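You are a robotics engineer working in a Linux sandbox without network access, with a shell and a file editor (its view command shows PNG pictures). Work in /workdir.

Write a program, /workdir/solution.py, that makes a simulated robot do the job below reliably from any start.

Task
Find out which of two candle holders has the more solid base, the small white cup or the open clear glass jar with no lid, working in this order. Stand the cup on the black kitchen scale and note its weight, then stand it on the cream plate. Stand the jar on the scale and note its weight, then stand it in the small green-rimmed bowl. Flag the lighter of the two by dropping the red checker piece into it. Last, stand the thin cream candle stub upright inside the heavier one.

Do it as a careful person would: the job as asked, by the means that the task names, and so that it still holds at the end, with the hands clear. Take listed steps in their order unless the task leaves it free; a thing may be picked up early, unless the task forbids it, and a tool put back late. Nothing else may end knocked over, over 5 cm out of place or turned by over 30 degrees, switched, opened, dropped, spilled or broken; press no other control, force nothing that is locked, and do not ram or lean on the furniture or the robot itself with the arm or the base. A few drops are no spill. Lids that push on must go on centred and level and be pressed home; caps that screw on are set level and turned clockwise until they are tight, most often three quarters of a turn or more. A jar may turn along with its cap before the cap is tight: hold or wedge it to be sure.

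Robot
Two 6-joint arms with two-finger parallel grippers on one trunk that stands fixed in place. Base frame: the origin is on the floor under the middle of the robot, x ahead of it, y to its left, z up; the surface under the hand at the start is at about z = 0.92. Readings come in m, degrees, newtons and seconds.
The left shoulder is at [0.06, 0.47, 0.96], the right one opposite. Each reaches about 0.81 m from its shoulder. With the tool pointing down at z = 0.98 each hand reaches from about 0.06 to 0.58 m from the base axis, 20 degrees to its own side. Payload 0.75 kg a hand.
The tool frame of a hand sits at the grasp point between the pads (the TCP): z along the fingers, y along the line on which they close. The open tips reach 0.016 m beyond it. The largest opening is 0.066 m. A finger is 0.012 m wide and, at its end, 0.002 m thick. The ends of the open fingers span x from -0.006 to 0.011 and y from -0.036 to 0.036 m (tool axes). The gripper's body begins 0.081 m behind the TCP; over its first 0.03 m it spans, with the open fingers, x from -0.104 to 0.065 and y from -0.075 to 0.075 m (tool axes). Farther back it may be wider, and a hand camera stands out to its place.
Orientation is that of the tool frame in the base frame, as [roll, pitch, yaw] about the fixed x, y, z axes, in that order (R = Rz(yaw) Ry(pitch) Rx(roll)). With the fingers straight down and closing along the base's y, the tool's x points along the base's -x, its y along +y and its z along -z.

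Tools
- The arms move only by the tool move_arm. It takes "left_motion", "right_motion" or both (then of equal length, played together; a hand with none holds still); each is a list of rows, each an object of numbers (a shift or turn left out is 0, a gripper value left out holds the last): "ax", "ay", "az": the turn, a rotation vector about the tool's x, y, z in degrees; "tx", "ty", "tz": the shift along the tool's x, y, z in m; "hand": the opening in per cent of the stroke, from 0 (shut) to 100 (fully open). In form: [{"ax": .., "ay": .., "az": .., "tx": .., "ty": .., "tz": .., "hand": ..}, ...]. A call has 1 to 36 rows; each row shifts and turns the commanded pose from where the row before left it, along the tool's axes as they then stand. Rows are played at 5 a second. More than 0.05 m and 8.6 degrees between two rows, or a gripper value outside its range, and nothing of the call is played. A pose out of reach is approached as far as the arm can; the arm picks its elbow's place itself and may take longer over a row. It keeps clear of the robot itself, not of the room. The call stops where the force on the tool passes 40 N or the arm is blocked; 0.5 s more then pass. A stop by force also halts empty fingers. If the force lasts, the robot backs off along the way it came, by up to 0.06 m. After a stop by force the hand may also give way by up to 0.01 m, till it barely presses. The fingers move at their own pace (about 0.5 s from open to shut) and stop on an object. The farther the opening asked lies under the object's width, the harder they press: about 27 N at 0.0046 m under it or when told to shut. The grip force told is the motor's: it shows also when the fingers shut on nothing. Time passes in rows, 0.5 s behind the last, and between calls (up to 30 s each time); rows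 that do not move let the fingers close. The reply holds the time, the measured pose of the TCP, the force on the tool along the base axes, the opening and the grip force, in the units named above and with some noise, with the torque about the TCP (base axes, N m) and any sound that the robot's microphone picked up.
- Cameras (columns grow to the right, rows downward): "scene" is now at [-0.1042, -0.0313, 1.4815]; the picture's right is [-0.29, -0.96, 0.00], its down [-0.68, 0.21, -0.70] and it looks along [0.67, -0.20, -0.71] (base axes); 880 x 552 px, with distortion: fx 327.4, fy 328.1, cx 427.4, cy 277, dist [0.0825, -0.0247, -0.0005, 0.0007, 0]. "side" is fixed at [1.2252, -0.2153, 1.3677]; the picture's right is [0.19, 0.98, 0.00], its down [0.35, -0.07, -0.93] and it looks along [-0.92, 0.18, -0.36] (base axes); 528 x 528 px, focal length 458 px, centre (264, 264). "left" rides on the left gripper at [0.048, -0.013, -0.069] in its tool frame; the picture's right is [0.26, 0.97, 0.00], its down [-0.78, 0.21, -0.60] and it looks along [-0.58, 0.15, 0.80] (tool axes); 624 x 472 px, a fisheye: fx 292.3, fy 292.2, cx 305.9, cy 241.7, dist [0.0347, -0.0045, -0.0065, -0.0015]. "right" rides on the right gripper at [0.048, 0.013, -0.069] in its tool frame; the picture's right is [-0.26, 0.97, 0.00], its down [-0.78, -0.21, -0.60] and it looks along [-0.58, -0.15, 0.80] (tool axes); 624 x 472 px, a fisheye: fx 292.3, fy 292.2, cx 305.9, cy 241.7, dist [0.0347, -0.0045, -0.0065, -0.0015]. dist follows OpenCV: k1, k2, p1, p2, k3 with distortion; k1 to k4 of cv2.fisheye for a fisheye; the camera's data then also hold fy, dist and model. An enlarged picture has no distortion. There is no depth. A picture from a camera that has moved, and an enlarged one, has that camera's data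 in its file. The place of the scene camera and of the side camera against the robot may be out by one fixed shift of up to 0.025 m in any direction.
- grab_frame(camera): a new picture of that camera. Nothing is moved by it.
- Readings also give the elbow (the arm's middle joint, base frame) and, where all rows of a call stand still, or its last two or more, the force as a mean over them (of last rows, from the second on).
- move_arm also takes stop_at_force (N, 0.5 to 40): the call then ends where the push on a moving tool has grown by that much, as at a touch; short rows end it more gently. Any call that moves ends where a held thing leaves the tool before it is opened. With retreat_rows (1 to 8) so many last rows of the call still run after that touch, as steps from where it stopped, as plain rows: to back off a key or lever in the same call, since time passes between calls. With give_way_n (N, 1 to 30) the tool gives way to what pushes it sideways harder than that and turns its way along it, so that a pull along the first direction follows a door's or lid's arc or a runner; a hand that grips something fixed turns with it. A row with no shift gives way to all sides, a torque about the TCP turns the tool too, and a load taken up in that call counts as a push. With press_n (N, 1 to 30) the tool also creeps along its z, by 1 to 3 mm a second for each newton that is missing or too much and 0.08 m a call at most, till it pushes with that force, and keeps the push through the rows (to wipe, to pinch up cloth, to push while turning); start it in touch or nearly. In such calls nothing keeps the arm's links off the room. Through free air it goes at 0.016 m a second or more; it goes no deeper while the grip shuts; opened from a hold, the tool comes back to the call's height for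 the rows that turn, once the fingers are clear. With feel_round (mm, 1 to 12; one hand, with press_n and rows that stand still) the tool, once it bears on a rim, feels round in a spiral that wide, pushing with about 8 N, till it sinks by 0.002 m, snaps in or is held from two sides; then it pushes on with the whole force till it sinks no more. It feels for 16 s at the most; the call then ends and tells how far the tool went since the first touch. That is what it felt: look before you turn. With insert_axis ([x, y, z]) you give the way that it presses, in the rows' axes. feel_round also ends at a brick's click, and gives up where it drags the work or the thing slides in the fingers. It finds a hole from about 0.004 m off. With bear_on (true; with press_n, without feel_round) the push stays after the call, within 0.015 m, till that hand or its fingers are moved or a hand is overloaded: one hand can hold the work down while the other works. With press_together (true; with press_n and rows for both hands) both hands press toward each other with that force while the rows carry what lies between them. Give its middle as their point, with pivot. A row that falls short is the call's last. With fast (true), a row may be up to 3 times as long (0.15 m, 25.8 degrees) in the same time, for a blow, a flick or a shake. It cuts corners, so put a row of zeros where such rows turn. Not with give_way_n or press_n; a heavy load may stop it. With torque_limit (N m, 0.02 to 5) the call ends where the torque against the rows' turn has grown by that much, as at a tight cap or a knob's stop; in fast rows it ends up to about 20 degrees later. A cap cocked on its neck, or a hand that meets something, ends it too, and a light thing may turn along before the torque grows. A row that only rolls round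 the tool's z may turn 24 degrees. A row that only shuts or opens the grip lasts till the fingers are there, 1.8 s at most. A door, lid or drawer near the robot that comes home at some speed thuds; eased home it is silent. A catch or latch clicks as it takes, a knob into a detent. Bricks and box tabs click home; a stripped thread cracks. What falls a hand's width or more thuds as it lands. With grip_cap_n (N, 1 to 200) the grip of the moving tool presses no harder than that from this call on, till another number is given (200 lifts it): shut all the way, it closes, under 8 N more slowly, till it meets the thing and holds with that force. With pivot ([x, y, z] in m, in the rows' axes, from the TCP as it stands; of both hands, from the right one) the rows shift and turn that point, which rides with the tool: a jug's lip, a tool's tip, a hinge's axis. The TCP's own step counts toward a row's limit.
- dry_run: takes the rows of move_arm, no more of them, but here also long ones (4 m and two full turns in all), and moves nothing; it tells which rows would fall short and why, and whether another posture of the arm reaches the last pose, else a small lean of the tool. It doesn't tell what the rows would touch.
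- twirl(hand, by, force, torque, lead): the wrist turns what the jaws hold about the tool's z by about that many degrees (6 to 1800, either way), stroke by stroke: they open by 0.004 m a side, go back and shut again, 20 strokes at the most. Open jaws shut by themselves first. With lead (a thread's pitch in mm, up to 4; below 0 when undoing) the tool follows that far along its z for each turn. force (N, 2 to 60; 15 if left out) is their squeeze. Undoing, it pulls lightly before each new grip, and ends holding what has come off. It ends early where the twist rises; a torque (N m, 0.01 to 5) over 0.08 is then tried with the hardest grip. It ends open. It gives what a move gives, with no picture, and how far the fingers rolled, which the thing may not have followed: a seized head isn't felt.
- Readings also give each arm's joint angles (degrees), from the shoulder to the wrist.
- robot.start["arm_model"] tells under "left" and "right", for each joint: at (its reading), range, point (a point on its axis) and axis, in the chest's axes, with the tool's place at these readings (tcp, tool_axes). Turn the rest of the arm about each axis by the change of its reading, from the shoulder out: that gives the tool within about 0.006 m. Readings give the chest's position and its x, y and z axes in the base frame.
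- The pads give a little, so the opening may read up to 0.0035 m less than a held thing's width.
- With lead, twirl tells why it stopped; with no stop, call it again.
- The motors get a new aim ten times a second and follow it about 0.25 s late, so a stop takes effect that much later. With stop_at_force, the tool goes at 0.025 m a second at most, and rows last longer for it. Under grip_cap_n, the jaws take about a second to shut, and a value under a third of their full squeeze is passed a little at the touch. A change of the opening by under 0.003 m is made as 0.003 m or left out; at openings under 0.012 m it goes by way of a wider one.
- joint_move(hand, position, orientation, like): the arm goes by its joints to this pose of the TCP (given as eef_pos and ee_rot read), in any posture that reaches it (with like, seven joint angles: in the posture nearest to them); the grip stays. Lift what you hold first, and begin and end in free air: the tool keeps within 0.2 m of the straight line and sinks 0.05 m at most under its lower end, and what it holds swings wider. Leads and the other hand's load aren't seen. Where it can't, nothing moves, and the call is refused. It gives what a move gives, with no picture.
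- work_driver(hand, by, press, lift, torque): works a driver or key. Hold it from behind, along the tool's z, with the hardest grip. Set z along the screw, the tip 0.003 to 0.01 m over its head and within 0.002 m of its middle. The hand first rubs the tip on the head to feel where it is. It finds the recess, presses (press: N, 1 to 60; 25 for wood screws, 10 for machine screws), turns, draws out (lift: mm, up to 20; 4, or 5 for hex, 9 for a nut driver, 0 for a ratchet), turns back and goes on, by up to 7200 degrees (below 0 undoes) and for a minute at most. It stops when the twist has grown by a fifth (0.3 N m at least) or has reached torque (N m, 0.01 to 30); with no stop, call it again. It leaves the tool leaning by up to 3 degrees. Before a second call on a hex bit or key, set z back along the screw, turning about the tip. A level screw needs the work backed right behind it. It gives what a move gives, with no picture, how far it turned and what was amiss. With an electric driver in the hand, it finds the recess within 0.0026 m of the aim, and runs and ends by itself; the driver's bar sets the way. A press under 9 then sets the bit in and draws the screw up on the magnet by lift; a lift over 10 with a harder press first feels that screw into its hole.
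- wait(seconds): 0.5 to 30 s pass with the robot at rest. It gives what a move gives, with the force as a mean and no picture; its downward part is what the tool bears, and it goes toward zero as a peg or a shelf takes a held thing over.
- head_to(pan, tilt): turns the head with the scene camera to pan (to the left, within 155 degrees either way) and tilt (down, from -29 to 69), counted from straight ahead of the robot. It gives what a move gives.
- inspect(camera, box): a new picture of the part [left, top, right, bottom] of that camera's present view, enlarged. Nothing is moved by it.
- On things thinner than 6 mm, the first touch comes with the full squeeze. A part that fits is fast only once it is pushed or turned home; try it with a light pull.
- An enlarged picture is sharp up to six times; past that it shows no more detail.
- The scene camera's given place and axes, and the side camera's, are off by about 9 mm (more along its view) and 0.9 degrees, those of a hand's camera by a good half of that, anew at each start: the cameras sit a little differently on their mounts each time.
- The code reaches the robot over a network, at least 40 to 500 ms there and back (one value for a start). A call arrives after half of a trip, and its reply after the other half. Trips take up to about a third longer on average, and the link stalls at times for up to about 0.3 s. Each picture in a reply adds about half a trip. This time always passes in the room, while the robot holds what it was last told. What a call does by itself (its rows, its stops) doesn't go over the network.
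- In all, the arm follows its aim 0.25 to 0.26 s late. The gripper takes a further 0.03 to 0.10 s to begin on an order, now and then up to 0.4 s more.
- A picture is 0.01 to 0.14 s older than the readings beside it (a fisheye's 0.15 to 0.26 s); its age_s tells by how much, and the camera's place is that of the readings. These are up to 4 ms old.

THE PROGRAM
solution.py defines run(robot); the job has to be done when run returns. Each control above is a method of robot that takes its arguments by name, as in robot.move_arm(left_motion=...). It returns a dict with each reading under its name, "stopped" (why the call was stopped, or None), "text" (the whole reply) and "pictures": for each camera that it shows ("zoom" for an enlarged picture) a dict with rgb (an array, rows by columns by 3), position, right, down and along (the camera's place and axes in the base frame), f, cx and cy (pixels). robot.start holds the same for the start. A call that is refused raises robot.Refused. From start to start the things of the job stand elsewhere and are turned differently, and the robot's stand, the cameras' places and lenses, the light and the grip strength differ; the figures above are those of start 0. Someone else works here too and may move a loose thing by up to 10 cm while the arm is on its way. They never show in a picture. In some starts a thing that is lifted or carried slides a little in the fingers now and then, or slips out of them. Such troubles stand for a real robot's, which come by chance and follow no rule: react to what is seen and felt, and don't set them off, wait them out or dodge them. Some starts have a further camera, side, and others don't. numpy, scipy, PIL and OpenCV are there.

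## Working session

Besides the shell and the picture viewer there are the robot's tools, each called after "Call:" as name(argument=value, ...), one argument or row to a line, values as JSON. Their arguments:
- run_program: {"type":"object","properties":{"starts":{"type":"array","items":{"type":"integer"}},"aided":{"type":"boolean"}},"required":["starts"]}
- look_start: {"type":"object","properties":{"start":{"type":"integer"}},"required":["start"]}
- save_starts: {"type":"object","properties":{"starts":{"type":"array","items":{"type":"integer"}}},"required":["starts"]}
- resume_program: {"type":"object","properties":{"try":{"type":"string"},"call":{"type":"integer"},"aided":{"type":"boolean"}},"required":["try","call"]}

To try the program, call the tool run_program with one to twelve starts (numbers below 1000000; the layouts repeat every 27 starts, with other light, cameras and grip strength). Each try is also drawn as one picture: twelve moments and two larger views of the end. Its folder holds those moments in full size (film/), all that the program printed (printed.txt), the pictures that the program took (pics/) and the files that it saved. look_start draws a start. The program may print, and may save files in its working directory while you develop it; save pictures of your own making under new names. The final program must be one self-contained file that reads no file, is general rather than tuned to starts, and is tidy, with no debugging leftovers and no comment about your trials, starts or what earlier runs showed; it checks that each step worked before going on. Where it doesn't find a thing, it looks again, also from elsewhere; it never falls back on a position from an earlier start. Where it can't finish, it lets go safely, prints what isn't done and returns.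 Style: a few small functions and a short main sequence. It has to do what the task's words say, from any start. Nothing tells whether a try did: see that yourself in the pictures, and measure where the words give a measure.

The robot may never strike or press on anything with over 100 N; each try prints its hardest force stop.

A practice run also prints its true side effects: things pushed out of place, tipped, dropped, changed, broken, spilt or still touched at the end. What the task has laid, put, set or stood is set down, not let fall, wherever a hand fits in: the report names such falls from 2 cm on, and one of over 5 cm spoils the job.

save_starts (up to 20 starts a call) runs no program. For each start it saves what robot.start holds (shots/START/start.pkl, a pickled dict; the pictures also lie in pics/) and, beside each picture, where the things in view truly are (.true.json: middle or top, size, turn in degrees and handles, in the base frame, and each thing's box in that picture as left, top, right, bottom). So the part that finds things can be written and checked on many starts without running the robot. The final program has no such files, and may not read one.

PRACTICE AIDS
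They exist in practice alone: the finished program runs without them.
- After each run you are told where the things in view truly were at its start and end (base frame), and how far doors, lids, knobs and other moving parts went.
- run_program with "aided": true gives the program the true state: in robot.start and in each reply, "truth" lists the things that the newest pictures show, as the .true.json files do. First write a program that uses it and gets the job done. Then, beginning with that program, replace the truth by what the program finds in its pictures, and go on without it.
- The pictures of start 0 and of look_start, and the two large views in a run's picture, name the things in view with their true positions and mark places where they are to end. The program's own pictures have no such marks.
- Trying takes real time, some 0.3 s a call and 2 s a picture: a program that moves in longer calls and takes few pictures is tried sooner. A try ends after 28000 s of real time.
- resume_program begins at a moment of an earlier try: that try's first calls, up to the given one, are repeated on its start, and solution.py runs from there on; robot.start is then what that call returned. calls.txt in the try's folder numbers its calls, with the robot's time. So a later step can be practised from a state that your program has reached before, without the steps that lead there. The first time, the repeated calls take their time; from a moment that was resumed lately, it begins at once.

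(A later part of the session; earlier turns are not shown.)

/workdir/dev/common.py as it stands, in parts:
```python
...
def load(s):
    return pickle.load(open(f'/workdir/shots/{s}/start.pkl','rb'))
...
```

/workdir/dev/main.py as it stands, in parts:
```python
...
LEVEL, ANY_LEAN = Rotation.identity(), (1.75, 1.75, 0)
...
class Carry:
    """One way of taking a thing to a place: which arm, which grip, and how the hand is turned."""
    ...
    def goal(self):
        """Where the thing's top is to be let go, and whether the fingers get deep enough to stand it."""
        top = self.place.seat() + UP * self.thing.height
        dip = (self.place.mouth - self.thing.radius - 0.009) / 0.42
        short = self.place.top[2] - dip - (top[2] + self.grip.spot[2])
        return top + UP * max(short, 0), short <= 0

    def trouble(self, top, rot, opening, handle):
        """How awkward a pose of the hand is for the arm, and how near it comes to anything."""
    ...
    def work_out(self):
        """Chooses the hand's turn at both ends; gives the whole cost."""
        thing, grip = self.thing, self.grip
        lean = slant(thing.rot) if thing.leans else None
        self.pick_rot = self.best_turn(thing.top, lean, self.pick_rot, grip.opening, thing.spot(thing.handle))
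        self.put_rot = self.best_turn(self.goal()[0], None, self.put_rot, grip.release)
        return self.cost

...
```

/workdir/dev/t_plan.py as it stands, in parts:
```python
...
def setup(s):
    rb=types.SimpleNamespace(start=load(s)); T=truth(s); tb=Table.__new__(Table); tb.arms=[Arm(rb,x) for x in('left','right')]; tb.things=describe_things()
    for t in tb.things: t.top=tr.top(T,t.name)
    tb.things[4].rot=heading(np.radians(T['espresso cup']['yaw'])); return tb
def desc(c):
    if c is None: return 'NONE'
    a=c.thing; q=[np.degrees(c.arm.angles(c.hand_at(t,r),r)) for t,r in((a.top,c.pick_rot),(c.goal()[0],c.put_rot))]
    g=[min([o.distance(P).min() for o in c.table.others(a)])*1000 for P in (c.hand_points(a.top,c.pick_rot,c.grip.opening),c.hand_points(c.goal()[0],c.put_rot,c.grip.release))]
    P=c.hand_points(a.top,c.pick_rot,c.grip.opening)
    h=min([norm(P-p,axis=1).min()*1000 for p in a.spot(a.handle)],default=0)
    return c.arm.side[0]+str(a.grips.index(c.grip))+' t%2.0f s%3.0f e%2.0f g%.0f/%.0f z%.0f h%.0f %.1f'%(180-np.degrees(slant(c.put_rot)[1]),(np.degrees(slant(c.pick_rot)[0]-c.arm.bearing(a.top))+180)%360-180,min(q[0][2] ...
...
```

```bash
cd /workdir; awk 'NR>330' runs/019_start2/debug.txt | cut -c1-170 | grep -v "scene" | head -70; ls runs/019_start2 runs/019_start2/film
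```

```text
    mv 199 r 396.6 d [-0.3 -0.3 -2.5] err [0.6 0.3 2.2] 0.5 F [3.4, 1.7, 8.7] w 0.0567
    mv 200 r 397.9 d [-0.6 -0.3 -2.5] err [0.7 0.4 2.4] 0.6 F [7.6, 3.7, 13.2] w 0.0567
  touch True [0.7 0.4 -14.0]
 let_go
  grip 201 100 0.066 0.1 shift [-0.2 0.4 0.0]
    mv 202 r 403.1 d [-27.8 -6.7 50.0] err [0.6 -0.7 -6.2] 1.1 F [2.0, 2.0, -8.4] w 0.066
  grip 203 100 0.066 0.1 shift [0.2 0.0 0.7]
  find 204 jar [517.5 -378.1 1016.8] d [0.9 1.4 -1.4] [-0.1  0.1  0. ] m 0.35 TRUE [504.0 -369.0 1015.5] tilt 0 yaw -69.0
    mv 205 r 407.2 d [-14.5 -3.0 26.6] err [0.6 1.0 -1.3] 0.1 F [2.7, -1.0, -7.4] w 0.066
    mv 206 r 409.8 d [-160.6 -81.9 71.2] err [0.7 -0.5 -0.1] 0.3 F [2.5, 0.7, -7.0] w 0.066
 survey
CARRY 208 checker jar right (0, 0, -0.0035) tilt 50 swing 0 handle -46 cost 4.62 rot [0. 0. 0.] skew [ 0.1  1.1 -3.3]
 pick
    mv 209 r 424.5 d [-133.1 99.2 -89.8] err [1.9 -2.7 2.3] 2.9 F [3.4, -2.8, 6.8] w 0.066
  find 210 checker [314.7 -245.3 929.0] d [11.7 -2.3 0.0] [0. 0. 0.] m 0.77 TRUE [291.0 -237.0 928.5] tilt 0 yaw 64.0
  grip 211 75 0.0501 0.0 shift [-0.5 1.2 -0.6]
    mv 212 r 428.2 d [110.6 101.8 -114.0] err [-109.6 -100.8 113.6] 2.0 F [1.0, -2.3, 7.2] w 0.0501
    mv 213 r 429.9 d [109.6 100.8 -113.6] err [-108.2 -99.1 111.7] 1.9 F [-1.7, -0.8, 3.8] w 0.0501
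SETBACK 213 the right hand is held up on its way
 let_go
  grip 214 75.9090909090909 0.0501 0.1 shift [0.4 -0.5 -0.2]
    mv 215 r 432.6 d [-43.0 -45.6 50.0] err [41.1 44.6 -50.1] 0.5 F [0.5, 1.2, -8.3] w 0.0501
  grip 216 100 0.066 0.1 shift [0.0 0.3 1.3]
    mv 217 r 438.3 d [130.1 -98.7 89.5] err [1.5 -0.4 -0.8] 0.8 F [-8.4, 0.9, -11.3] w 0.066
 trace
  find 218 checker [452.4 289.0 928.2] d [-37.6 359.0 -0.8] [-10.3  32.9   0. ] m 0.00 TRUE [291.0 -237.0 928.5] tilt 0 yaw 64.0
  find 219 checker [304.2 -244.1 926.6] d [-10.5 1.1 -2.4] [0. 0. 0.] m 0.73 TRUE [291.0 -237.0 928.5] tilt 0 yaw 64.0
  find 219 checker [299.5 -241.1 923.3] d [-15.2 4.2 -5.7] [-44.1 -67.3   0. ] m 0.73 TRUE [291.0 -237.0 928.5] tilt 0 yaw 64.0
 survey
CARRY 221 checker jar right (0, 0, -0.0035) tilt 50 swing 0 handle -46 cost 4.61 rot [0. 0. 0.] skew [ 0.1  1.1 -3.3]
 pick
    mv 222 r 455.4 d [-133.9 99.1 -89.1] err [2.5 -3.5 1.8] 2.9 F [4.4, -2.6, 6.2] w 0.066
    mv 223 r 456.7 d [-3.0 2.9 0.0] err [0.8 1.3 0.3] 0.4 F [2.8, -3.1, 7.1] w 0.066
  find 224 checker [315.7 -244.6 928.7] d [12.6 -1.6 -0.3] [0. 0. 0.] m 0.76 TRUE [291.0 -237.0 928.5] tilt 0 yaw 64.0
  grip 225 75 0.0501 0.1 shift [-0.2 -0.3 -0.6]
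    mv 226 r 460.3 d [112.8 100.6 -114.1] err [-112.8 -100.6 114.0] 2.7 F [3.5, -3.3, 3.8] w 0.0501
    mv 227 r 461.4 d [112.8 100.6 -114.0] err [-112.9 -99.8 113.5] 2.4 F [2.3, -2.7, 7.9] w 0.0501
SETBACK 227 the right hand is held up on its way
 let_go
  grip 228 75.9090909090909 0.0501 0.1 shift [0.0 0.0 -0.2]
    mv 229 r 464.0 d [-42.8 -45.7 50.0] err [42.7 46.2 -49.8] 0.2 F [1.8, -1.6, 2.3] w 0.0501
  grip 230 100 0.066 0.1 shift [0.1 0.0 0.0]
    mv 231 r 469.6 d [132.4 -100.4 89.0] err [0.6 1.2 -2.5] 0.6 F [-7.7, -1.2, -11.9] w 0.066
 trace
  find 232 checker [458.2 -525.5 924.2] d [-31.8 -455.5 -4.8] [-47.4  81.3   0. ] m 0.00 TRUE [291.0 -237.0 928.5] tilt 0 yaw 64.0
  find 233 checker [303.2 -243.6 927.9] d [-12.4 1.1 -0.8] [0. 0. 0.] m 0.72 TRUE [291.0 -237.0 928.5] tilt 0 yaw 64.0
  find 233 checker [303.4 -243.7 927.7] d [-12.3 0.9 -1.0] [ 0.7 -0.3  0. ] m 0.73 TRUE [291.0 -237.0 928.5] tilt 0 yaw 64.0
 survey
CARRY 235 checker jar right (0, 0, -0.0035) tilt 50 swing 0 handle -46 cost 4.61 rot [0. 0. 0.] skew [ 0.1  1.1 -3.3]
 pick
    mv 236 r 486.9 d [-133.0 97.5 -87.4] err [3.5 -5.7 0.5] 2.7 F [3.2, -3.4, 6.4] w 0.066
    mv 237 r 488.3 d [-4.6 4.5 0.0] err [-0.5 2.7 0.5] 0.4 F [2.2, -3.2, 5.9] w 0.066
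  find 238 checker [315.6 -245.2 928.9] d [12.6 -2.1 -0.1] [0. 0. 0.] m 0.75 TRUE [291.0 -237.0 928.5] tilt 0 yaw 64.0
  grip 239 75 0.0501 0.1 shift [0.3 -0.2 -0.4]
    mv 240 r 491.8 d [114.1 99.1 -113.0] err [-114.1 -99.1 112.9] 2.8 F [3.4, -3.4, 5.9] w 0.0501
    mv 241 r 492.9 d [114.1 99.1 -112.9] err [-114.1 -99.1 112.6] 2.8 F [2.5, -4.1, 4.6] w 0.0501
SETBACK 241 the right hand is held up on its way
 let_go
  grip 242 75.9090909090909 0.0501 0.1 shift [0.0 0.0 -0.1]
    mv 243 r 495.4 d [-42.1 -46.0 50.0] err [41.2 46.1 -50.1] 0.5 F [-2.2, 2.2, -8.1] w 0.0501
  grip 244 100 0.066 0.1 shift [0.2 -0.5 0.2]
    mv 245 r 498.6 d [134.4 -99.6 89.7] err [-133.5 99.1 -87.5] 58.8 F [-5.3, 7.2, -10.0] w 0.066
    mv 246 r 502.7 d [133.5 -99.1 87.5] err [-0.9 0.2 -1.0] 1.0 F [-8.0, 1.3, -10.4] w 0.066
 trace
  find 247 checker [671.3 -470.5 926.3] d [181.3 -400.5 -2.7] [-59.6  29.2   0. ] m 0.00 TRUE [291.0 -237.0 928.5] tilt 0 yaw 64.0
  find 248 checker [304.5 -244.4 926.0] d [-11.1 0.8 -2.9] [0. 0. 0.] m 0.73 TRUE [291.0 -237.0 928.5] tilt 0 yaw 64.0
  find 248 checker [296.3 -239.3 927.5] d [-19.3 5.8 -1.5] [-42.8 -70.    0. ] m 0.73 TRUE [291.0 -237.0 928.5] tilt 0 yaw 64.0
 survey
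CARRY 250 checker jar right (0, 0, -0.0035) tilt 50 swing 0 handle -46 cost 4.61 rot [0. 0. 0.] skew [ 0.1  1.1 -3.3]
 pick
runs/019_start2:
calls.txt
debug.txt
film
film.png
log.pkl
pics
printed.txt
solution.py

runs/019_start2/film:
00_0s.png
01_25s.png
02_58s.png
03_91s.png
04_115s.png
05_152s.png
06_201s.png
07_260s.png
08_331s.png
09_424s.png
10_526s.png
11_633s.png
```

View /workdir/runs/019_start2/film/04_115s.png

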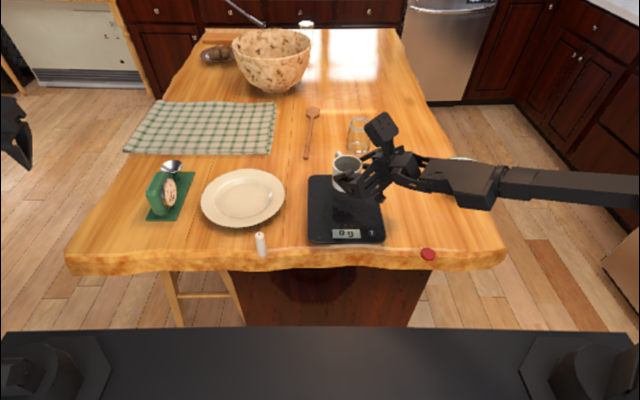

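```bash
cd /workdir; cat dev/t_plan.py; cat dev/t_plan2.py; cat dev/ov.py; cat dev/geo.py; ls runs/019_start2/pics | head -40; sed -n 49,53p runs/019_start2/calls.txt | cut -c1-300; sed -n 212,213p runs/019_start2/calls.txt | cut -c1-400
```

```text
import sys,types,time,warnings; sys.path.insert(0,'/workdir/dev'); warnings.simplefilter('ignore')
from main import *; from common import load,truth; import tr
def setup(s):
    rb=types.SimpleNamespace(start=load(s)); T=truth(s); tb=Table.__new__(Table); tb.arms=[Arm(rb,x) for x in('left','right')]; tb.things=describe_things()
    for t in tb.things: t.top=tr.top(T,t.name)
    tb.things[4].rot=heading(np.radians(T['espresso cup']['yaw'])); return tb
def desc(c):
    if c is None: return 'NONE'
    a=c.thing; q=[np.degrees(c.arm.angles(c.hand_at(t,r),r)) for t,r in((a.top,c.pick_rot),(c.goal()[0],c.put_rot))]
    g=[min([o.distance(P).min() for o in c.table.others(a)])*1000 for P in (c.hand_points(a.top,c.pick_rot,c.grip.opening),c.hand_points(c.goal()[0],c.put_rot,c.grip.release))]
    P=c.hand_points(a.top,c.pick_rot,c.grip.opening)
    h=min([norm(P-p,axis=1).min()*1000 for p in a.spot(a.handle)],default=0)
    return c.arm.side[0]+str(a.grips.index(c.grip))+' t%2.0f s%3.0f e%2.0f g%.0f/%.0f z%.0f h%.0f %.1f'%(180-np.degrees(slant(c.put_rot)[1]),(np.degrees(slant(c.pick_rot)[0]-c.arm.bearing(a.top))+180)%360-180,min(q[0][2],q[1][2]),*g,(P[:,2].min()-TABLE)*1000,h,c.cost)
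if __name__=='__main__':
  for s in range(int(sys.argv[1]),27,int(sys.argv[2])):
    tb=setup(s); scale, plate, bowl, jar, cup, checker, candle = tb.things; print('%2d'%s,end=' '); t0=time.time()
    for a,b in((cup,scale),(cup,plate),(jar,scale),(jar,bowl),(checker,jar),(candle,cup)):
        c=plan(tb,a,b); print(desc(c),end='|')
        if c: a.rot=c.put_rot*c.pick_rot.inv()*a.rot
        a.top=b.seat()+UP*a.height
    print(round(time.time()-t0),flush=True)
from t_plan import *
rng=np.random.default_rng(int(sys.argv[2])); mode=sys.argv[1]; n=0; cs=[]
while n<int(sys.argv[3]):
    s=rng.integers(27); tb=setup(s); scale, plate, bowl, jar, cup, checker, candle = tb.things
    if mode=='move':
        a=cup; b=scale; a.top=a.top+heading(rng.uniform(0,7)).apply([rng.uniform(.05,.1),0,0])
    else:
        k=rng.integers(4); a,b,src=[(candle,cup,None),(jar,bowl,scale),(jar,scale,None),(candle,cup,None)][k]
        cup.top=plate.seat()+UP*cup.height
        p0=a.top if src is None else src.seat(); m=p0+(b.seat()-p0)*rng.uniform(0,1)+rng.normal(0,.03,3); m[2]=TABLE+a.radius
        foot=np.r_[a.top[:2],TABLE]; a.rot=Rotation.from_euler('ZY',[rng.uniform(0,7),np.pi/2]); a.top=m+a.rot.apply(UP*a.height/2)
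        b=scale if a.mouth else Thing("table", 0, 0, DARK, 0, mouth=0.06, top=foot)
    P=a.spot([[0,0,-a.height*f] for f in (0.1,.5,.9)]); P[:,2]=TABLE+.003
    if min(o.distance(P).min() for o in tb.others(a))<a.radius+.003: continue
    n+=1; c=plan(tb,a,b); cs.append(c.cost if c else 99)
    d=[norm((a.top-x.joints.shoulder)[:2]) for x in tb.arms]; arm=tb.arms[np.argmin(d)]
    ang=slant(a.rot)[0] if a.leans else a.rot.as_rotvec()[2]
    if cs[-1]>1.8 or a.grips.index(c.grip)>1: print(s,a.name,np.round(a.top[:2],2),np.round(d,2),'rel%4.0f'%((np.degrees(ang-arm.bearing(a.top))+180)%360-180),desc(c),flush=True)
print(mode,np.round(np.percentile(cs,[50,75,90]),1),np.mean(np.array(cs)>9))
import sys, numpy as np, cv2
sys.path.insert(0,'/workdir/dev')
import geo, main as M
from scipy.spatial.transform import Rotation as R
TH={t.name:t for t in M.describe_things()}
def mkview(e,f=None):
    p=geo.loadpic(e['file']); v=M.View(p)
    if f is not None: v.eye=f['eye']; v.axes=f['axes']
    return v
def handview(e,f):
    v=mkview(e,f); side=e['cam']
    A=np.array([[.26*(1 if side=='left' else -1),.97,0]]) # unused
    p=v.picture; ax0=np.array([p[k] for k in ('right','down','along')]); T=R.from_matrix(v.axes.T@ax0)
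    rot=T*R.from_euler('xyz',e['read'][side+'_ee_rot'],degrees=True)
    if 'pos' in f: pos=f['pos']
    else:
        import re
        t=[l for l in open(f"/workdir/runs/{e['run']}/debug.txt") if l.startswith('align '+side)][0]
        pos=np.array(e['read'][side+'_eef_pos'])+np.array(re.search(r'offset \[(.*?)\]',t)[1].split(),float)/1000*(e['tag']!='')
    for fi in M.fingers(e['read'][side+'_grip_width']): v.hide(pos+rot.apply(fi))
    v.pos,v.rot=pos,rot
    return v
def drawfit(im,v,name,top,turn,s,c=(255,0,0)):
    flat,rise,_,_=TH[name].outline(*turn.inv().apply(v.eye-top)[:,None,None,None]); P=np.stack(np.broadcast_arrays(flat.real,flat.imag,rise),-1)@turn.as_matrix().T+top
    u=v.project(P); geo.draw(im,np.stack([u.real,u.imag],-1),c,s)
def tile(ims,cols,out='/workdir/view/a.png'):
    h=max(i.shape[0] for i in ims); w=max(i.shape[1] for i in ims)
    rows=(len(ims)+cols-1)//cols; o=np.zeros((rows*h,cols*w,3),np.uint8)
    for k,i in enumerate(ims): o[k//cols*h:k//cols*h+i.shape[0],k%cols*w:k%cols*w+i.shape[1]]=i
    cv2.imwrite(out,o[...,::-1])
def render(e,W):
    v=mkview(e); s=W/v.picture['rgb'].shape[1]
    im=cv2.resize(v.picture['rgb'],None,fx=s,fy=s,interpolation=cv2.INTER_AREA if s<1 else cv2.INTER_CUBIC)
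    for f in e['finds']:
        v.eye=f['eye']; v.axes=f['axes']; drawfit(im,v,f['name'],f['top'],R.from_rotvec(f['turn']),s)
    if e['cam']!='scene': im=np.ascontiguousarray(im[::-1,::-1])
    cv2.putText(im,f"{e['run'][4:]} {e['n']} {e['tag']} "+(' '.join('%.2f'%f['match'] for f in e['finds'][:2])),(4,14),0,.45,(0,255,255),1,cv2.LINE_AA)
    return im
if __name__=='__main__':
    ims=[]
    args=[a for a in sys.argv[1:] if ':' in a]; rest=[a for a in sys.argv[1:] if ':' not in a]
    cols=int(rest[0]) if rest else 2; W=int(rest[1]) if len(rest)>1 else 624
    for a in args:
        run,ns=a.split(':'); ns=[int(n) for n in ns.split(',')]
        ims+=[render(e,W) for e in geo.entries(run) if e['n'] in ns]
    tile(ims,cols)
import json, numpy as np, cv2
from scipy.spatial.transform import Rotation as Rot
from scipy import ndimage
def loadpic(f):
    f=f.rsplit('.',1)[0] if f.endswith(('.png','.json')) else f
    p=json.load(open(f+'.json')); p={k:(np.array(v) if isinstance(v,list) else v) for k,v in p.items()}
    p['rgb']=cv2.imread(f+'.png')[...,::-1].copy(); return p
def project(p,P):
    X=(P-p['position'])@np.array([p['right'],p['down'],p['along']]).T
    x,y,z=X[...,0],X[...,1],X[...,2]; r=np.hypot(x,y)+1e-9
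    if p.get('model')=='fisheye':
        t=np.arctan2(r,z); k=p['dist']; g=t*(1+t*t*(k[0]+t*t*(k[1]+t*t*(k[2]+t*t*k[3]))))/r
    elif p.get('model')=='radial':
        t=r/z; k=p['dist']; g=(1+t*t*(k[0]+t*t*k[1]))/z
    else: g=1/z
    return np.stack([p['cx']+p['f']*x*g,p['cy']+p.get('fy',p['f'])*y*g],-1)
def ring(r,h,n=90):
    a=np.linspace(0,2*np.pi,n,endpoint=False); return np.stack([r*np.cos(a),r*np.sin(a),h+0*a],-1)
def draw(im,uv,c=(255,0,0),s=1):
    for u,v in uv.reshape(-1,2): cv2.circle(im,(int((u+.5)*s*16-8),int((v+.5)*s*16-8)),10,c,-1,cv2.LINE_AA,4)
import glob, pickle, re, os
def entries(runs, pat='', kind=''):
    for r in sorted(sum([glob.glob(f'/workdir/runs/{x}') for x in runs.split(',')],[])):
        if not os.path.exists(r+'/log.pkl'): continue
        files=sorted((f for f in glob.glob(r+'/pics/*.png') if not os.path.basename(f).startswith('000')),key=lambda f:int(os.path.basename(f).split('_')[0]))
        es=[e for e in pickle.load(open(r+'/log.pkl','rb')) if e['pics']]
        if len(es)!=len(files): print('count mismatch',r,len(es),len(files))
        for e,f in zip(es,files):
            if re.search(pat,e['tag']) and re.search(kind,e['args']['camera']+' '+e['pics'][0]):
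                yield dict(e,file=f,run=os.path.basename(r),cam=e['args']['camera'])
000_left.json
000_left.png
000_right.json
000_right.png
000_scene.json
000_scene.png
000_side.json
000_side.png
003_left.json
003_left.png
007_right.json
007_right.png
009_scene.json
009_scene.png
010_zoom.json
010_zoom.png
013_left.json
013_left.png
017_right.json
017_right.png
020_zoom.json
020_zoom.png
023_right.json
023_right.png
028_right.json
028_right.png
036_zoom.json
036_zoom.png
037_zoom.json
037_zoom.png
038_zoom.json
038_zoom.png
041_right.json
041_right.png
063_zoom.json
063_zoom.png
082_zoom.json
082_zoom.png
083_zoom.json
083_zoom.png
49 110.4 s inspect
50 112.2 s move_arm
51 113.9 s move_arm
52 115.1 s move_arm
53 117.1 s move_arm
212 428.2 s move_arm
213 429.9 s move_arm
```

```bash
cd /workdir; cat > dev/t_j.py <<'E'
import pickle,sys,numpy as np
L=pickle.load(open(f'/workdir/runs/{sys.argv[1]}/log.pkl','rb')); side=sys.argv[2]
for e in L:
    if e['n'] in map(int,sys.argv[3].split(',')):
        r=e['read']; print(e['n'],r[side+'_eef_pos'],r[side+'_ee_rot'],r[side+'_joint angles'],r[side+'_elbow'],r.get('stopped'))
E
python dev/t_j.py 019_start2 right 48,50,51,52,53,90,99,158,164,209,212,213,215,217,244,245,246; python - <<'E'
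import pickle
L=pickle.load(open('/workdir/runs/019_start2/log.pkl','rb'))
print(L[51]['read'].keys()); print(L[211]['args']['right_motion'][:3])
E
```

```text
48 [0.4309, -0.0737, 1.072] [175.1, 63.8, -139.3] [47.2, 3.7, 0.0, 104.8, -7.1, 7.7, 9.9] [0.114, -0.412, 1.2559] None
50 [0.4309, -0.0738, 1.0728] [175.0, 63.9, -139.3] [47.2, 3.7, 0.0, 104.8, -6.9, 7.7, 9.7] [0.1131, -0.4119, 1.256] None
51 [0.4316, -0.0736, 1.0404] [174.4, 64.1, -139.6] [47.0, 6.0, 0.0, 108.6, -16.9, 1.3, 19.7] [0.122, -0.404, 1.252] None
52 [0.4311, -0.074, 1.0369] [174.9, 63.9, -139.1] [47.0, 6.2, 0.0, 108.9, -17.7, 0.9, 20.3] [0.1228, -0.4031, 1.2521] None
53 [0.4299, -0.0735, 1.0701] [174.6, 63.8, -139.2] [47.1, 3.8, 0.0, 105.2, -2.0, 7.1, 4.7] [0.1141, -0.4121, 1.2551] None
90 [0.4299, -0.0735, 0.9968] [176.8, 56.8, -138.0] [47.5, 9.7, 0.0, 108.0, -13.7, 5.6, 16.6] [0.1341, -0.3889, 1.246] None
99 [0.4311, -0.0711, 0.9854] [176.3, 56.9, -137.9] [47.3, 11.2, 0.0, 108.4, -11.5, 3.5, 14.3] [0.1389, -0.384, 1.2432] None
158 [0.43, -0.0723, 1.0375] [174.8, 63.0, -139.5] [47.4, 6.2, 0.0, 108.2, -18.2, 2.7, 21.2] [0.1221, -0.4032, 1.252] None
164 [0.4303, -0.075, 1.0258] [174.3, 63.4, -139.4] [46.8, 6.9, 0.0, 110.0, -21.9, -0.5, 24.7] [0.1248, -0.4011, 1.251] None
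209 [0.1676, -0.3645, 1.0723] [172.9, 48.8, -142.0] [-47.7, -74.5, 0.0, 143.9, 52.0, 107.0, -71.1] [-0.1241, -0.268, 1.0977] None
212 [0.1681, -0.3623, 1.0713] [173.8, 49.5, -141.2] [-42.9, -75.2, 0.0, 144.5, 51.6, 103.1, -68.5] [-0.1412, -0.2829, 1.094] None
213 [0.1695, -0.3606, 1.0694] [173.9, 49.6, -141.2] [-22.8, -75.5, 0.0, 144.9, 45.8, 88.7, -56.2] [-0.1942, -0.3631, 1.093] None
215 [0.168, -0.3621, 1.0691] [173.8, 49.1, -141.2] [-30.7, -75.4, 0.0, 144.7, 48.0, 94.5, -61.1] [-0.177, -0.33, 1.093] None
217 [0.2996, -0.4609, 1.1591] [178.7, 9.9, 176.8] [1.9, -25.9, 0.0, 96.5, 0.4, 99.5, 5.1] [-0.0171, -0.4728, 1.2558] None
244 [0.1637, -0.3609, 1.0702] [173.0, 48.8, -141.8] [-55.1, -75.9, 0.0, 144.4, 53.4, 113.1, -74.8] [-0.0982, -0.243, 1.091] None
245 [0.1646, -0.3614, 1.0724] [173.4, 48.8, -142.0] [-50.3, -75.9, 0.0, 143.9, 52.6, 109.3, -71.5] [-0.1169, -0.2571, 1.091] None
246 [0.2972, -0.4603, 1.1589] [178.6, 9.7, 177.2] [1.8, -26.2, 0.0, 96.7, 0.6, 99.8, 4.6] [-0.0189, -0.472, 1.2549] None
dict_keys(['stopped', 'time', 'left_eef_pos', 'left_ee_rot', 'left_force', 'left_wrist_torque', 'left_grip_width', 'left_finger_force', 'left_joint angles', 'left_elbow', 'right_eef_pos', 'right_ee_rot', 'right_force', 'right_wrist_torque', 'right_grip_width', 'right_finger_force', 'right_joint angles', 'right_elbow', 'chest position', 'chest axes', 'head pan, tilt', 'arm_model', "left joints allow a turn about the tool's z of", 'left_mean force', 'right_mean force', 'taken', "right joints allow a turn about the tool's z of", '1.31 times; it has an f, cx and cy of its own', '5.53 times; it has an f, cx and cy of its own', '3.05 times; it has an f, cx and cy of its own', 'right hand out of reach, approached as far as the arm can'])
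[{'tx': -0.0015853175789260158, 'ty': -0.0016930384579903802, 'tz': 0.010395242187984481, 'ax': -0.0989314200125048, 'ay': -0.20416963044759573, 'az': 0.2820568432496006}, {'tx': -0.000755478875975127, 'ty': -0.00014005828831838203, 'tz': 0.009975903743820574, 'ax': 0.03512437120076225, 'ay': -0.11961990657744813, 'az': -0.14305061682408018}, {'tx': -0.0006153579346195627, 'ty': -0.0003275872204307481, 'tz': 0.00988285530418379, 'ax': 0.04264905834976208, 'ay': -0.10487556674780504, 'az': -0.10733322230541013}]
```

```bash
cd /workdir; python - <<'E'
import pickle,glob
for r in sorted(glob.glob('/workdir/runs/01[6-9]*/log.pkl')):
    L=pickle.load(open(r,'rb')); prev={}
    for e in L:
        for k,v in e['read'].items():
            if ('reach' in k or 'taken' in k or 'short' in k or 'joints allow' in k and 0) and prev.get(k)!=v:
                s='right' if 'right_motion' in e['args'] else 'left'
                if 'taken' not in k: print(r.split('/')[3],e['n'],k[:30],str(v)[:260],e['read'][s+'_joint angles'])
                prev[k]=v
E
```

```text
017_start5 69 right hand out of reach, appro row 2 (row 2: the arm can't take that pose from this posture; short by 0.008 m and 1.0 degrees) [46.8, 7.3, 0.0, 109.8, -3.2, 0.5, 7.0]
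019_start2 51 right hand out of reach, appro row 4 (row 4: the arm can't take that pose from this posture; short by 0.004 m and 0.0 degrees) [47.0, 6.0, 0.0, 108.6, -16.9, 1.3, 19.7]
019_start2 52 right hand out of reach, appro row 1 (row 1: the arm can't take that pose from this posture; short by 0.006 m and 0.0 degrees) [47.0, 6.2, 0.0, 108.9, -17.7, 0.9, 20.3]
019_start2 209 right hand out of reach, appro row 17 (row 17: the arm can't take that pose from this posture; short by 0.004 m and 1.0 degrees) [-47.7, -74.5, 0.0, 143.9, 52.0, 107.0, -71.1]
019_start2 212 right hand out of reach, appro row 1 (row 1: the arm can't take that pose from this posture; short by 0.008 m and 0.0 degrees) [-42.9, -75.2, 0.0, 144.5, 51.6, 103.1, -68.5]
019_start2 213 right hand out of reach, appro row 1 (row 1: the arm can't take that pose from this posture; short by 0.007 m and 0.0 degrees) [-22.8, -75.5, 0.0, 144.9, 45.8, 88.7, -56.2]
019_start2 215 right hand out of reach, appro row 1 (row 1: the arm can't take that pose from this posture; short by 0.006 m and 0.0 degrees) [-30.7, -75.4, 0.0, 144.7, 48.0, 94.5, -61.1]
019_start2 222 right hand out of reach, appro row 17 (row 17: the arm can't take that pose from this posture; short by 0.006 m and 2.0 degrees) [-50.0, -74.6, 0.0, 144.0, 52.4, 108.4, -72.2]
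019_start2 226 right hand out of reach, appro row 1 (row 1: the arm can't take that pose from this posture; short by 0.011 m and 0.0 degrees) [-49.1, -75.9, 0.0, 144.3, 52.7, 108.1, -70.7]
019_start2 227 right hand out of reach, appro row 1 (row 1: the arm can't take that pose from this posture; short by 0.01 m and 0.0 degrees) [-48.1, -76.1, 0.0, 144.6, 52.8, 107.3, -70.5]
019_start2 229 right hand out of reach, appro row 1 (row 1: the arm can't take that pose from this posture; short by 0.009 m and 1.0 degrees) [-47.5, -76.1, 0.0, 144.7, 52.8, 107.0, -70.0]
019_start2 236 right hand out of reach, appro row 17 (row 17: the arm can't take that pose from this posture; short by 0.005 m and 2.0 degrees) [-51.9, -73.8, 0.0, 144.3, 52.4, 109.5, -74.7]
019_start2 240 right hand out of reach, appro row 1 (row 1: the arm can't take that pose from this posture; short by 0.01 m and 0.0 degrees) [-54.0, -75.9, 0.0, 144.6, 53.6, 112.1, -73.9]
019_start2 241 right hand out of reach, appro row 1 (row 1: the arm can't take that pose from this posture; short by 0.011 m and 0.0 degrees) [-54.0, -75.9, 0.0, 144.6, 53.6, 112.1, -73.9]
019_start2 243 right hand out of reach, appro row 1 (row 1: joint 5 at its end (1 is at the shoulder); short by 0.005 m and 0.0 degrees) [-54.6, -75.9, 0.0, 144.4, 53.5, 112.9, -74.6]
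019_start2 245 right hand out of reach, appro row 1 (row 1: the arm can't take that pose from this posture; short by 0.014 m and 4.0 degrees) [-50.3, -75.9, 0.0, 143.9, 52.6, 109.3, -71.5]
019_start2 254 right hand out of reach, appro row 1 (row 1: the arm can't take that pose from this posture; short by 0.009 m and 0.0 degrees) [-26.9, -77.2, 0.0, 144.8, 47.2, 91.7, -58.4]
019_start2 255 right hand out of reach, appro row 1 (row 1: the arm can't take that pose from this posture; short by 0.012 m and 0.0 degrees) [-26.9, -77.2, 0.0, 144.9, 47.2, 91.7, -58.4]
019_start2 257 right hand out of reach, appro row 1 (row 1: the arm can't take that pose from this posture; short by 0.008 m and 1.0 degrees) [-26.4, -77.2, 0.0, 144.9, 46.9, 91.5, -57.9]
019_start2 259 right hand out of reach, appro row 1 (row 1: the arm can't take that pose from this posture; short by 0.015 m and 3.0 degrees) [-26.5, -77.2, 0.0, 144.9, 46.7, 91.4, -57.7]
019_start2 268 right hand out of reach, appro row 1 (row 1: the arm can't take that pose from this posture; short by 0.009 m and 0.0 degrees) [-43.0, -76.6, 0.0, 145.3, 51.2, 102.5, -68.6]
019_start2 269 right hand out of reach, appro row 1 (row 1: the arm can't take that pose from this posture; short by 0.01 m and 0.0 degrees) [-43.0, -76.6, 0.0, 145.3, 51.2, 102.5, -68.6]
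019_start2 271 right hand out of reach, appro row 1 (row 1: the arm can't take that pose from this posture; short by 0.008 m and 1.0 degrees) [-43.0, -76.6, 0.0, 145.4, 51.2, 102.7, -68.6]
019_start2 273 right hand out of reach, appro row 1 (row 1: the arm can't take that pose from this posture; short by 0.019 m and 1.0 degrees) [-43.2, -76.6, 0.0, 145.3, 51.3, 103.1, -68.9]
019_start2 274 right hand out of reach, appro row 1 (row 1: the arm can't take that pose from this posture; short by 0.012 m and 4.0 degrees) [-43.3, -76.6, 0.0, 145.3, 51.3, 103.0, -68.8]
019_start2 283 right hand out of reach, appro row 1 (row 1: the arm can't take that pose from this posture; short by 0.007 m and 0.0 degrees) [-25.7, -77.5, 0.0, 145.8, 46.5, 90.1, -58.1]
019_start2 289 right hand out of reach, appro row 3 (row 3: the arm can't take that pose from this posture; short by 0.007 m and 0.0 degrees) [43.4, -26.1, 0.0, 154.7, 60.1, 1.4, -58.4]
019_start2 298 right hand out of reach, appro row 2 (row 2: the arm can't take that pose from this posture; short by 0.009 m and 0.0 degrees) [44.1, -26.1, 0.0, 156.2, 148.1, 1.6, -146.1]
019_start2 299 right hand out of reach, appro row 1 (row 1: the arm can't take that pose from this posture; short by 0.008 m and 0.0 degrees) [44.3, -26.7, 0.0, 156.1, 142.5, 1.0, -140.4]
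019_start2 300 right hand out of reach, appro row 1 (row 1: the arm can't take that pose from this posture; short by 0.006 m and 0.0 degrees) [44.2, -27.0, 0.0, 156.0, 138.4, 1.1, -136.3]
019_start2 309 right hand out of reach, appro row 8 (row 8: joint 4 at its end (1 is at the shoulder); short by 0.006 m and 0.0 degrees) [45.5, -41.5, 0.0, 159.2, 175.5, -10.4, -172.7]
019_start2 311 right hand out of reach, appro row 8 (row 8: the arm can't take that pose from this posture; short by 0.014 m and 1.0 degrees) [51.0, -79.5, 0.0, 151.9, 174.4, -57.0, -170.6]
019_start2 312 right hand out of reach, appro row 1 (row 1: joint 4 at its end (1 is at the shoulder); short by 0.012 m and 3.0 degrees) [51.2, -79.6, 0.0, 150.9, 173.6, -57.9, -169.2]
```

```bash
cd /workdir
export OMP_NUM_THREADS=1; cd dev; python - <<'E'
from t_plan import *
tb=setup(2); scale, plate, bowl, jar, cup, checker, candle = tb.things
scale.top=np.array([.4316,-.076,.938]); bowl.top=np.array([.5167,-.3765,.965]); jar.top=np.array([.5175,-.378,1.016]); cup.top=np.array([.45,.158,.983]); checker.top=np.array([.303,-.243,.929])
a=tb.arms[1]; a.offset=np.array([.0118,-.0096,0])
for sk in (LEVEL,Rotation.from_rotvec([0.1,1.1,-3.3],degrees=True)):
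  a.skew=sk
  for t in (6,10,18,30,42,50):
    c=Carry(tb,checker,jar,a,checker.grips[0],np.radians(t)); c.work_out(); print(desc(c), c.trouble(checker.top,c.pick_rot,75,[]), c.trouble(c.goal()[0],c.put_rot,53,[]))
E
grep -n "scene 20[78]" ../runs/019_start2/debug.txt | cut -c1-150
```

```text
r0 t 6 s  0 e64 g50/8 z2 h0 0.9 0.0 0.7720357504192262
r0 t10 s  0 e69 g54/8 z2 h0 0.5 0.0 0.31987138622127703
r0 t18 s  0 e78 g63/8 z1 h0 0.6 0.0 0.30645150068513105
r0 t30 s  0 e90 g66/7 z1 h0 0.9 0.0348862376694507 0.4054018007853663
r0 t42 s  0 e102 g66/6 z0 h0 1.2 0.12458995292417568 0.4897081520353734
r0 t50 s  0 e109 g66/4 z-0 h0 2.4 0.17182356276391306 0.882176450142371
r0 t 6 s  0 e66 g50/8 z2 h0 0.8 0.02274222206520771 0.6715943711131326
r0 t10 s  0 e70 g54/8 z2 h0 0.5 0.022730925798549323 0.3057340536256555
r0 t18 s  0 e79 g63/8 z1 h0 0.6 0.022710580502191657 0.3292714100711944
r0 t30 s  0 e91 g66/7 z1 h0 0.9 0.05757555302153959 0.42822064022453
r0 t42 s  0 e103 g66/6 z0 h0 1.2 0.14727764437425692 0.5125404762563726
r0 t50 s  0 e109 g66/4 z-0 h0 2.4 0.19452762287579142 0.9050278272661135
342:  scene 207 scale [433.1 -76.3 936.5] d [-56.9 -6.3 -1.5] [ 0.  0. -0.] m 0.70 TRUE [420.0 -70.0 938.0] tilt 0 yaw -90.0
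343:  scene 207 scale [433.4 -76.3 936.1] d [1.8 -0.2 -1.9] [ 0.  0. -0.] m 0.70 TRUE [420.0 -70.0 938.0] tilt 0 yaw -90.0
344:  scene 207 plate [457.6 162.3 946.0] d [-32.4 232.3 2.0] [0. 0. 0.] m 0.80 TRUE [450.0 170.0 944.0] tilt 0 yaw 100.0
345:  scene 207 plate [457.1 162.1 946.4] d [-2.5 -0.7 2.4] [0. 0. 0.] m 0.81 TRUE [450.0 170.0 944.0] tilt 0 yaw 100.0
346:  scene 207 bowl [503.8 -368.5 976.2] d [13.8 -298.5 11.2] [0. 0. 0.] m 0.38 TRUE [505.0 -370.0 965.5] tilt 0 yaw -101.0
347:  scene 207 bowl [501.4 -367.3 978.3] d [-15.2 12.3 11.1] [0. 0. 0.] m 0.38 TRUE [505.0 -370.0 965.5] tilt 0 yaw -101.0
348:  scene 207 jar [416.4 148.7 1015.0] d [-73.6 218.7 6.0] [0. 0. 0.] m 0.18 TRUE [504.0 -369.0 1015.5] tilt 0 yaw -69.0
349:  scene 207 jar [534.6 -386.1 1005.0] d [17.2 -8.0 -11.9] [0. 0. 0.] m 0.17 TRUE [504.0 -369.0 1015.5] tilt 0 yaw -69.0
350:  scene 207 cup [447.2 157.6 986.0] d [-42.8 227.6 8.0] [0. 0. 0.] m 0.45 TRUE [437.2 164.1 983.0] tilt 0 yaw 24.0
351:  scene 207 cup [445.7 157.0 987.2] d [-4.3 -1.3 4.2] [0. 0. 0.] m 0.46 TRUE [437.2 164.1 983.0] tilt 0 yaw 24.0
352:  scene 207 checker [305.5 -244.5 925.5] d [-184.5 -174.5 -3.5] [0. 0. 0.] m 0.71 TRUE [291.0 -237.0 928.5] tilt 0 yaw 64.0
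353:  scene 207 checker [305.6 -244.6 925.5] d [2.5 -1.5 -3.5] [0. 0. 0.] m 0.71 TRUE [291.0 -237.0 928.5] tilt 0 yaw 64.0
354:  scene 207 candle [309.9 104.2 977.2] d [-180.1 174.2 -5.8] [0. 0. 0.] m 0.50 TRUE [294.0 109.0 983.5] tilt 0 yaw -124.0
355:  scene 207 candle [314.6 105.3 971.2] d [9.0 2.3 -11.8] [0. 0. 0.] m 0.50 TRUE [294.0 109.0 983.5] tilt 0 yaw -124.0
356:  scene 208 jar [417.9 149.4 1013.2] d [-72.1 219.4 4.2] [0. 0. 0.] m 0.19 TRUE [504.0 -369.0 1015.5] tilt 0 yaw -69.0
357:  scene 208 jar [542.1 -382.9 1021.1] d [24.7 -4.7 4.2] [0. 0. 0.] m 0.00 TRUE [504.0 -369.0 1015.5] tilt 0 yaw -69.0
```

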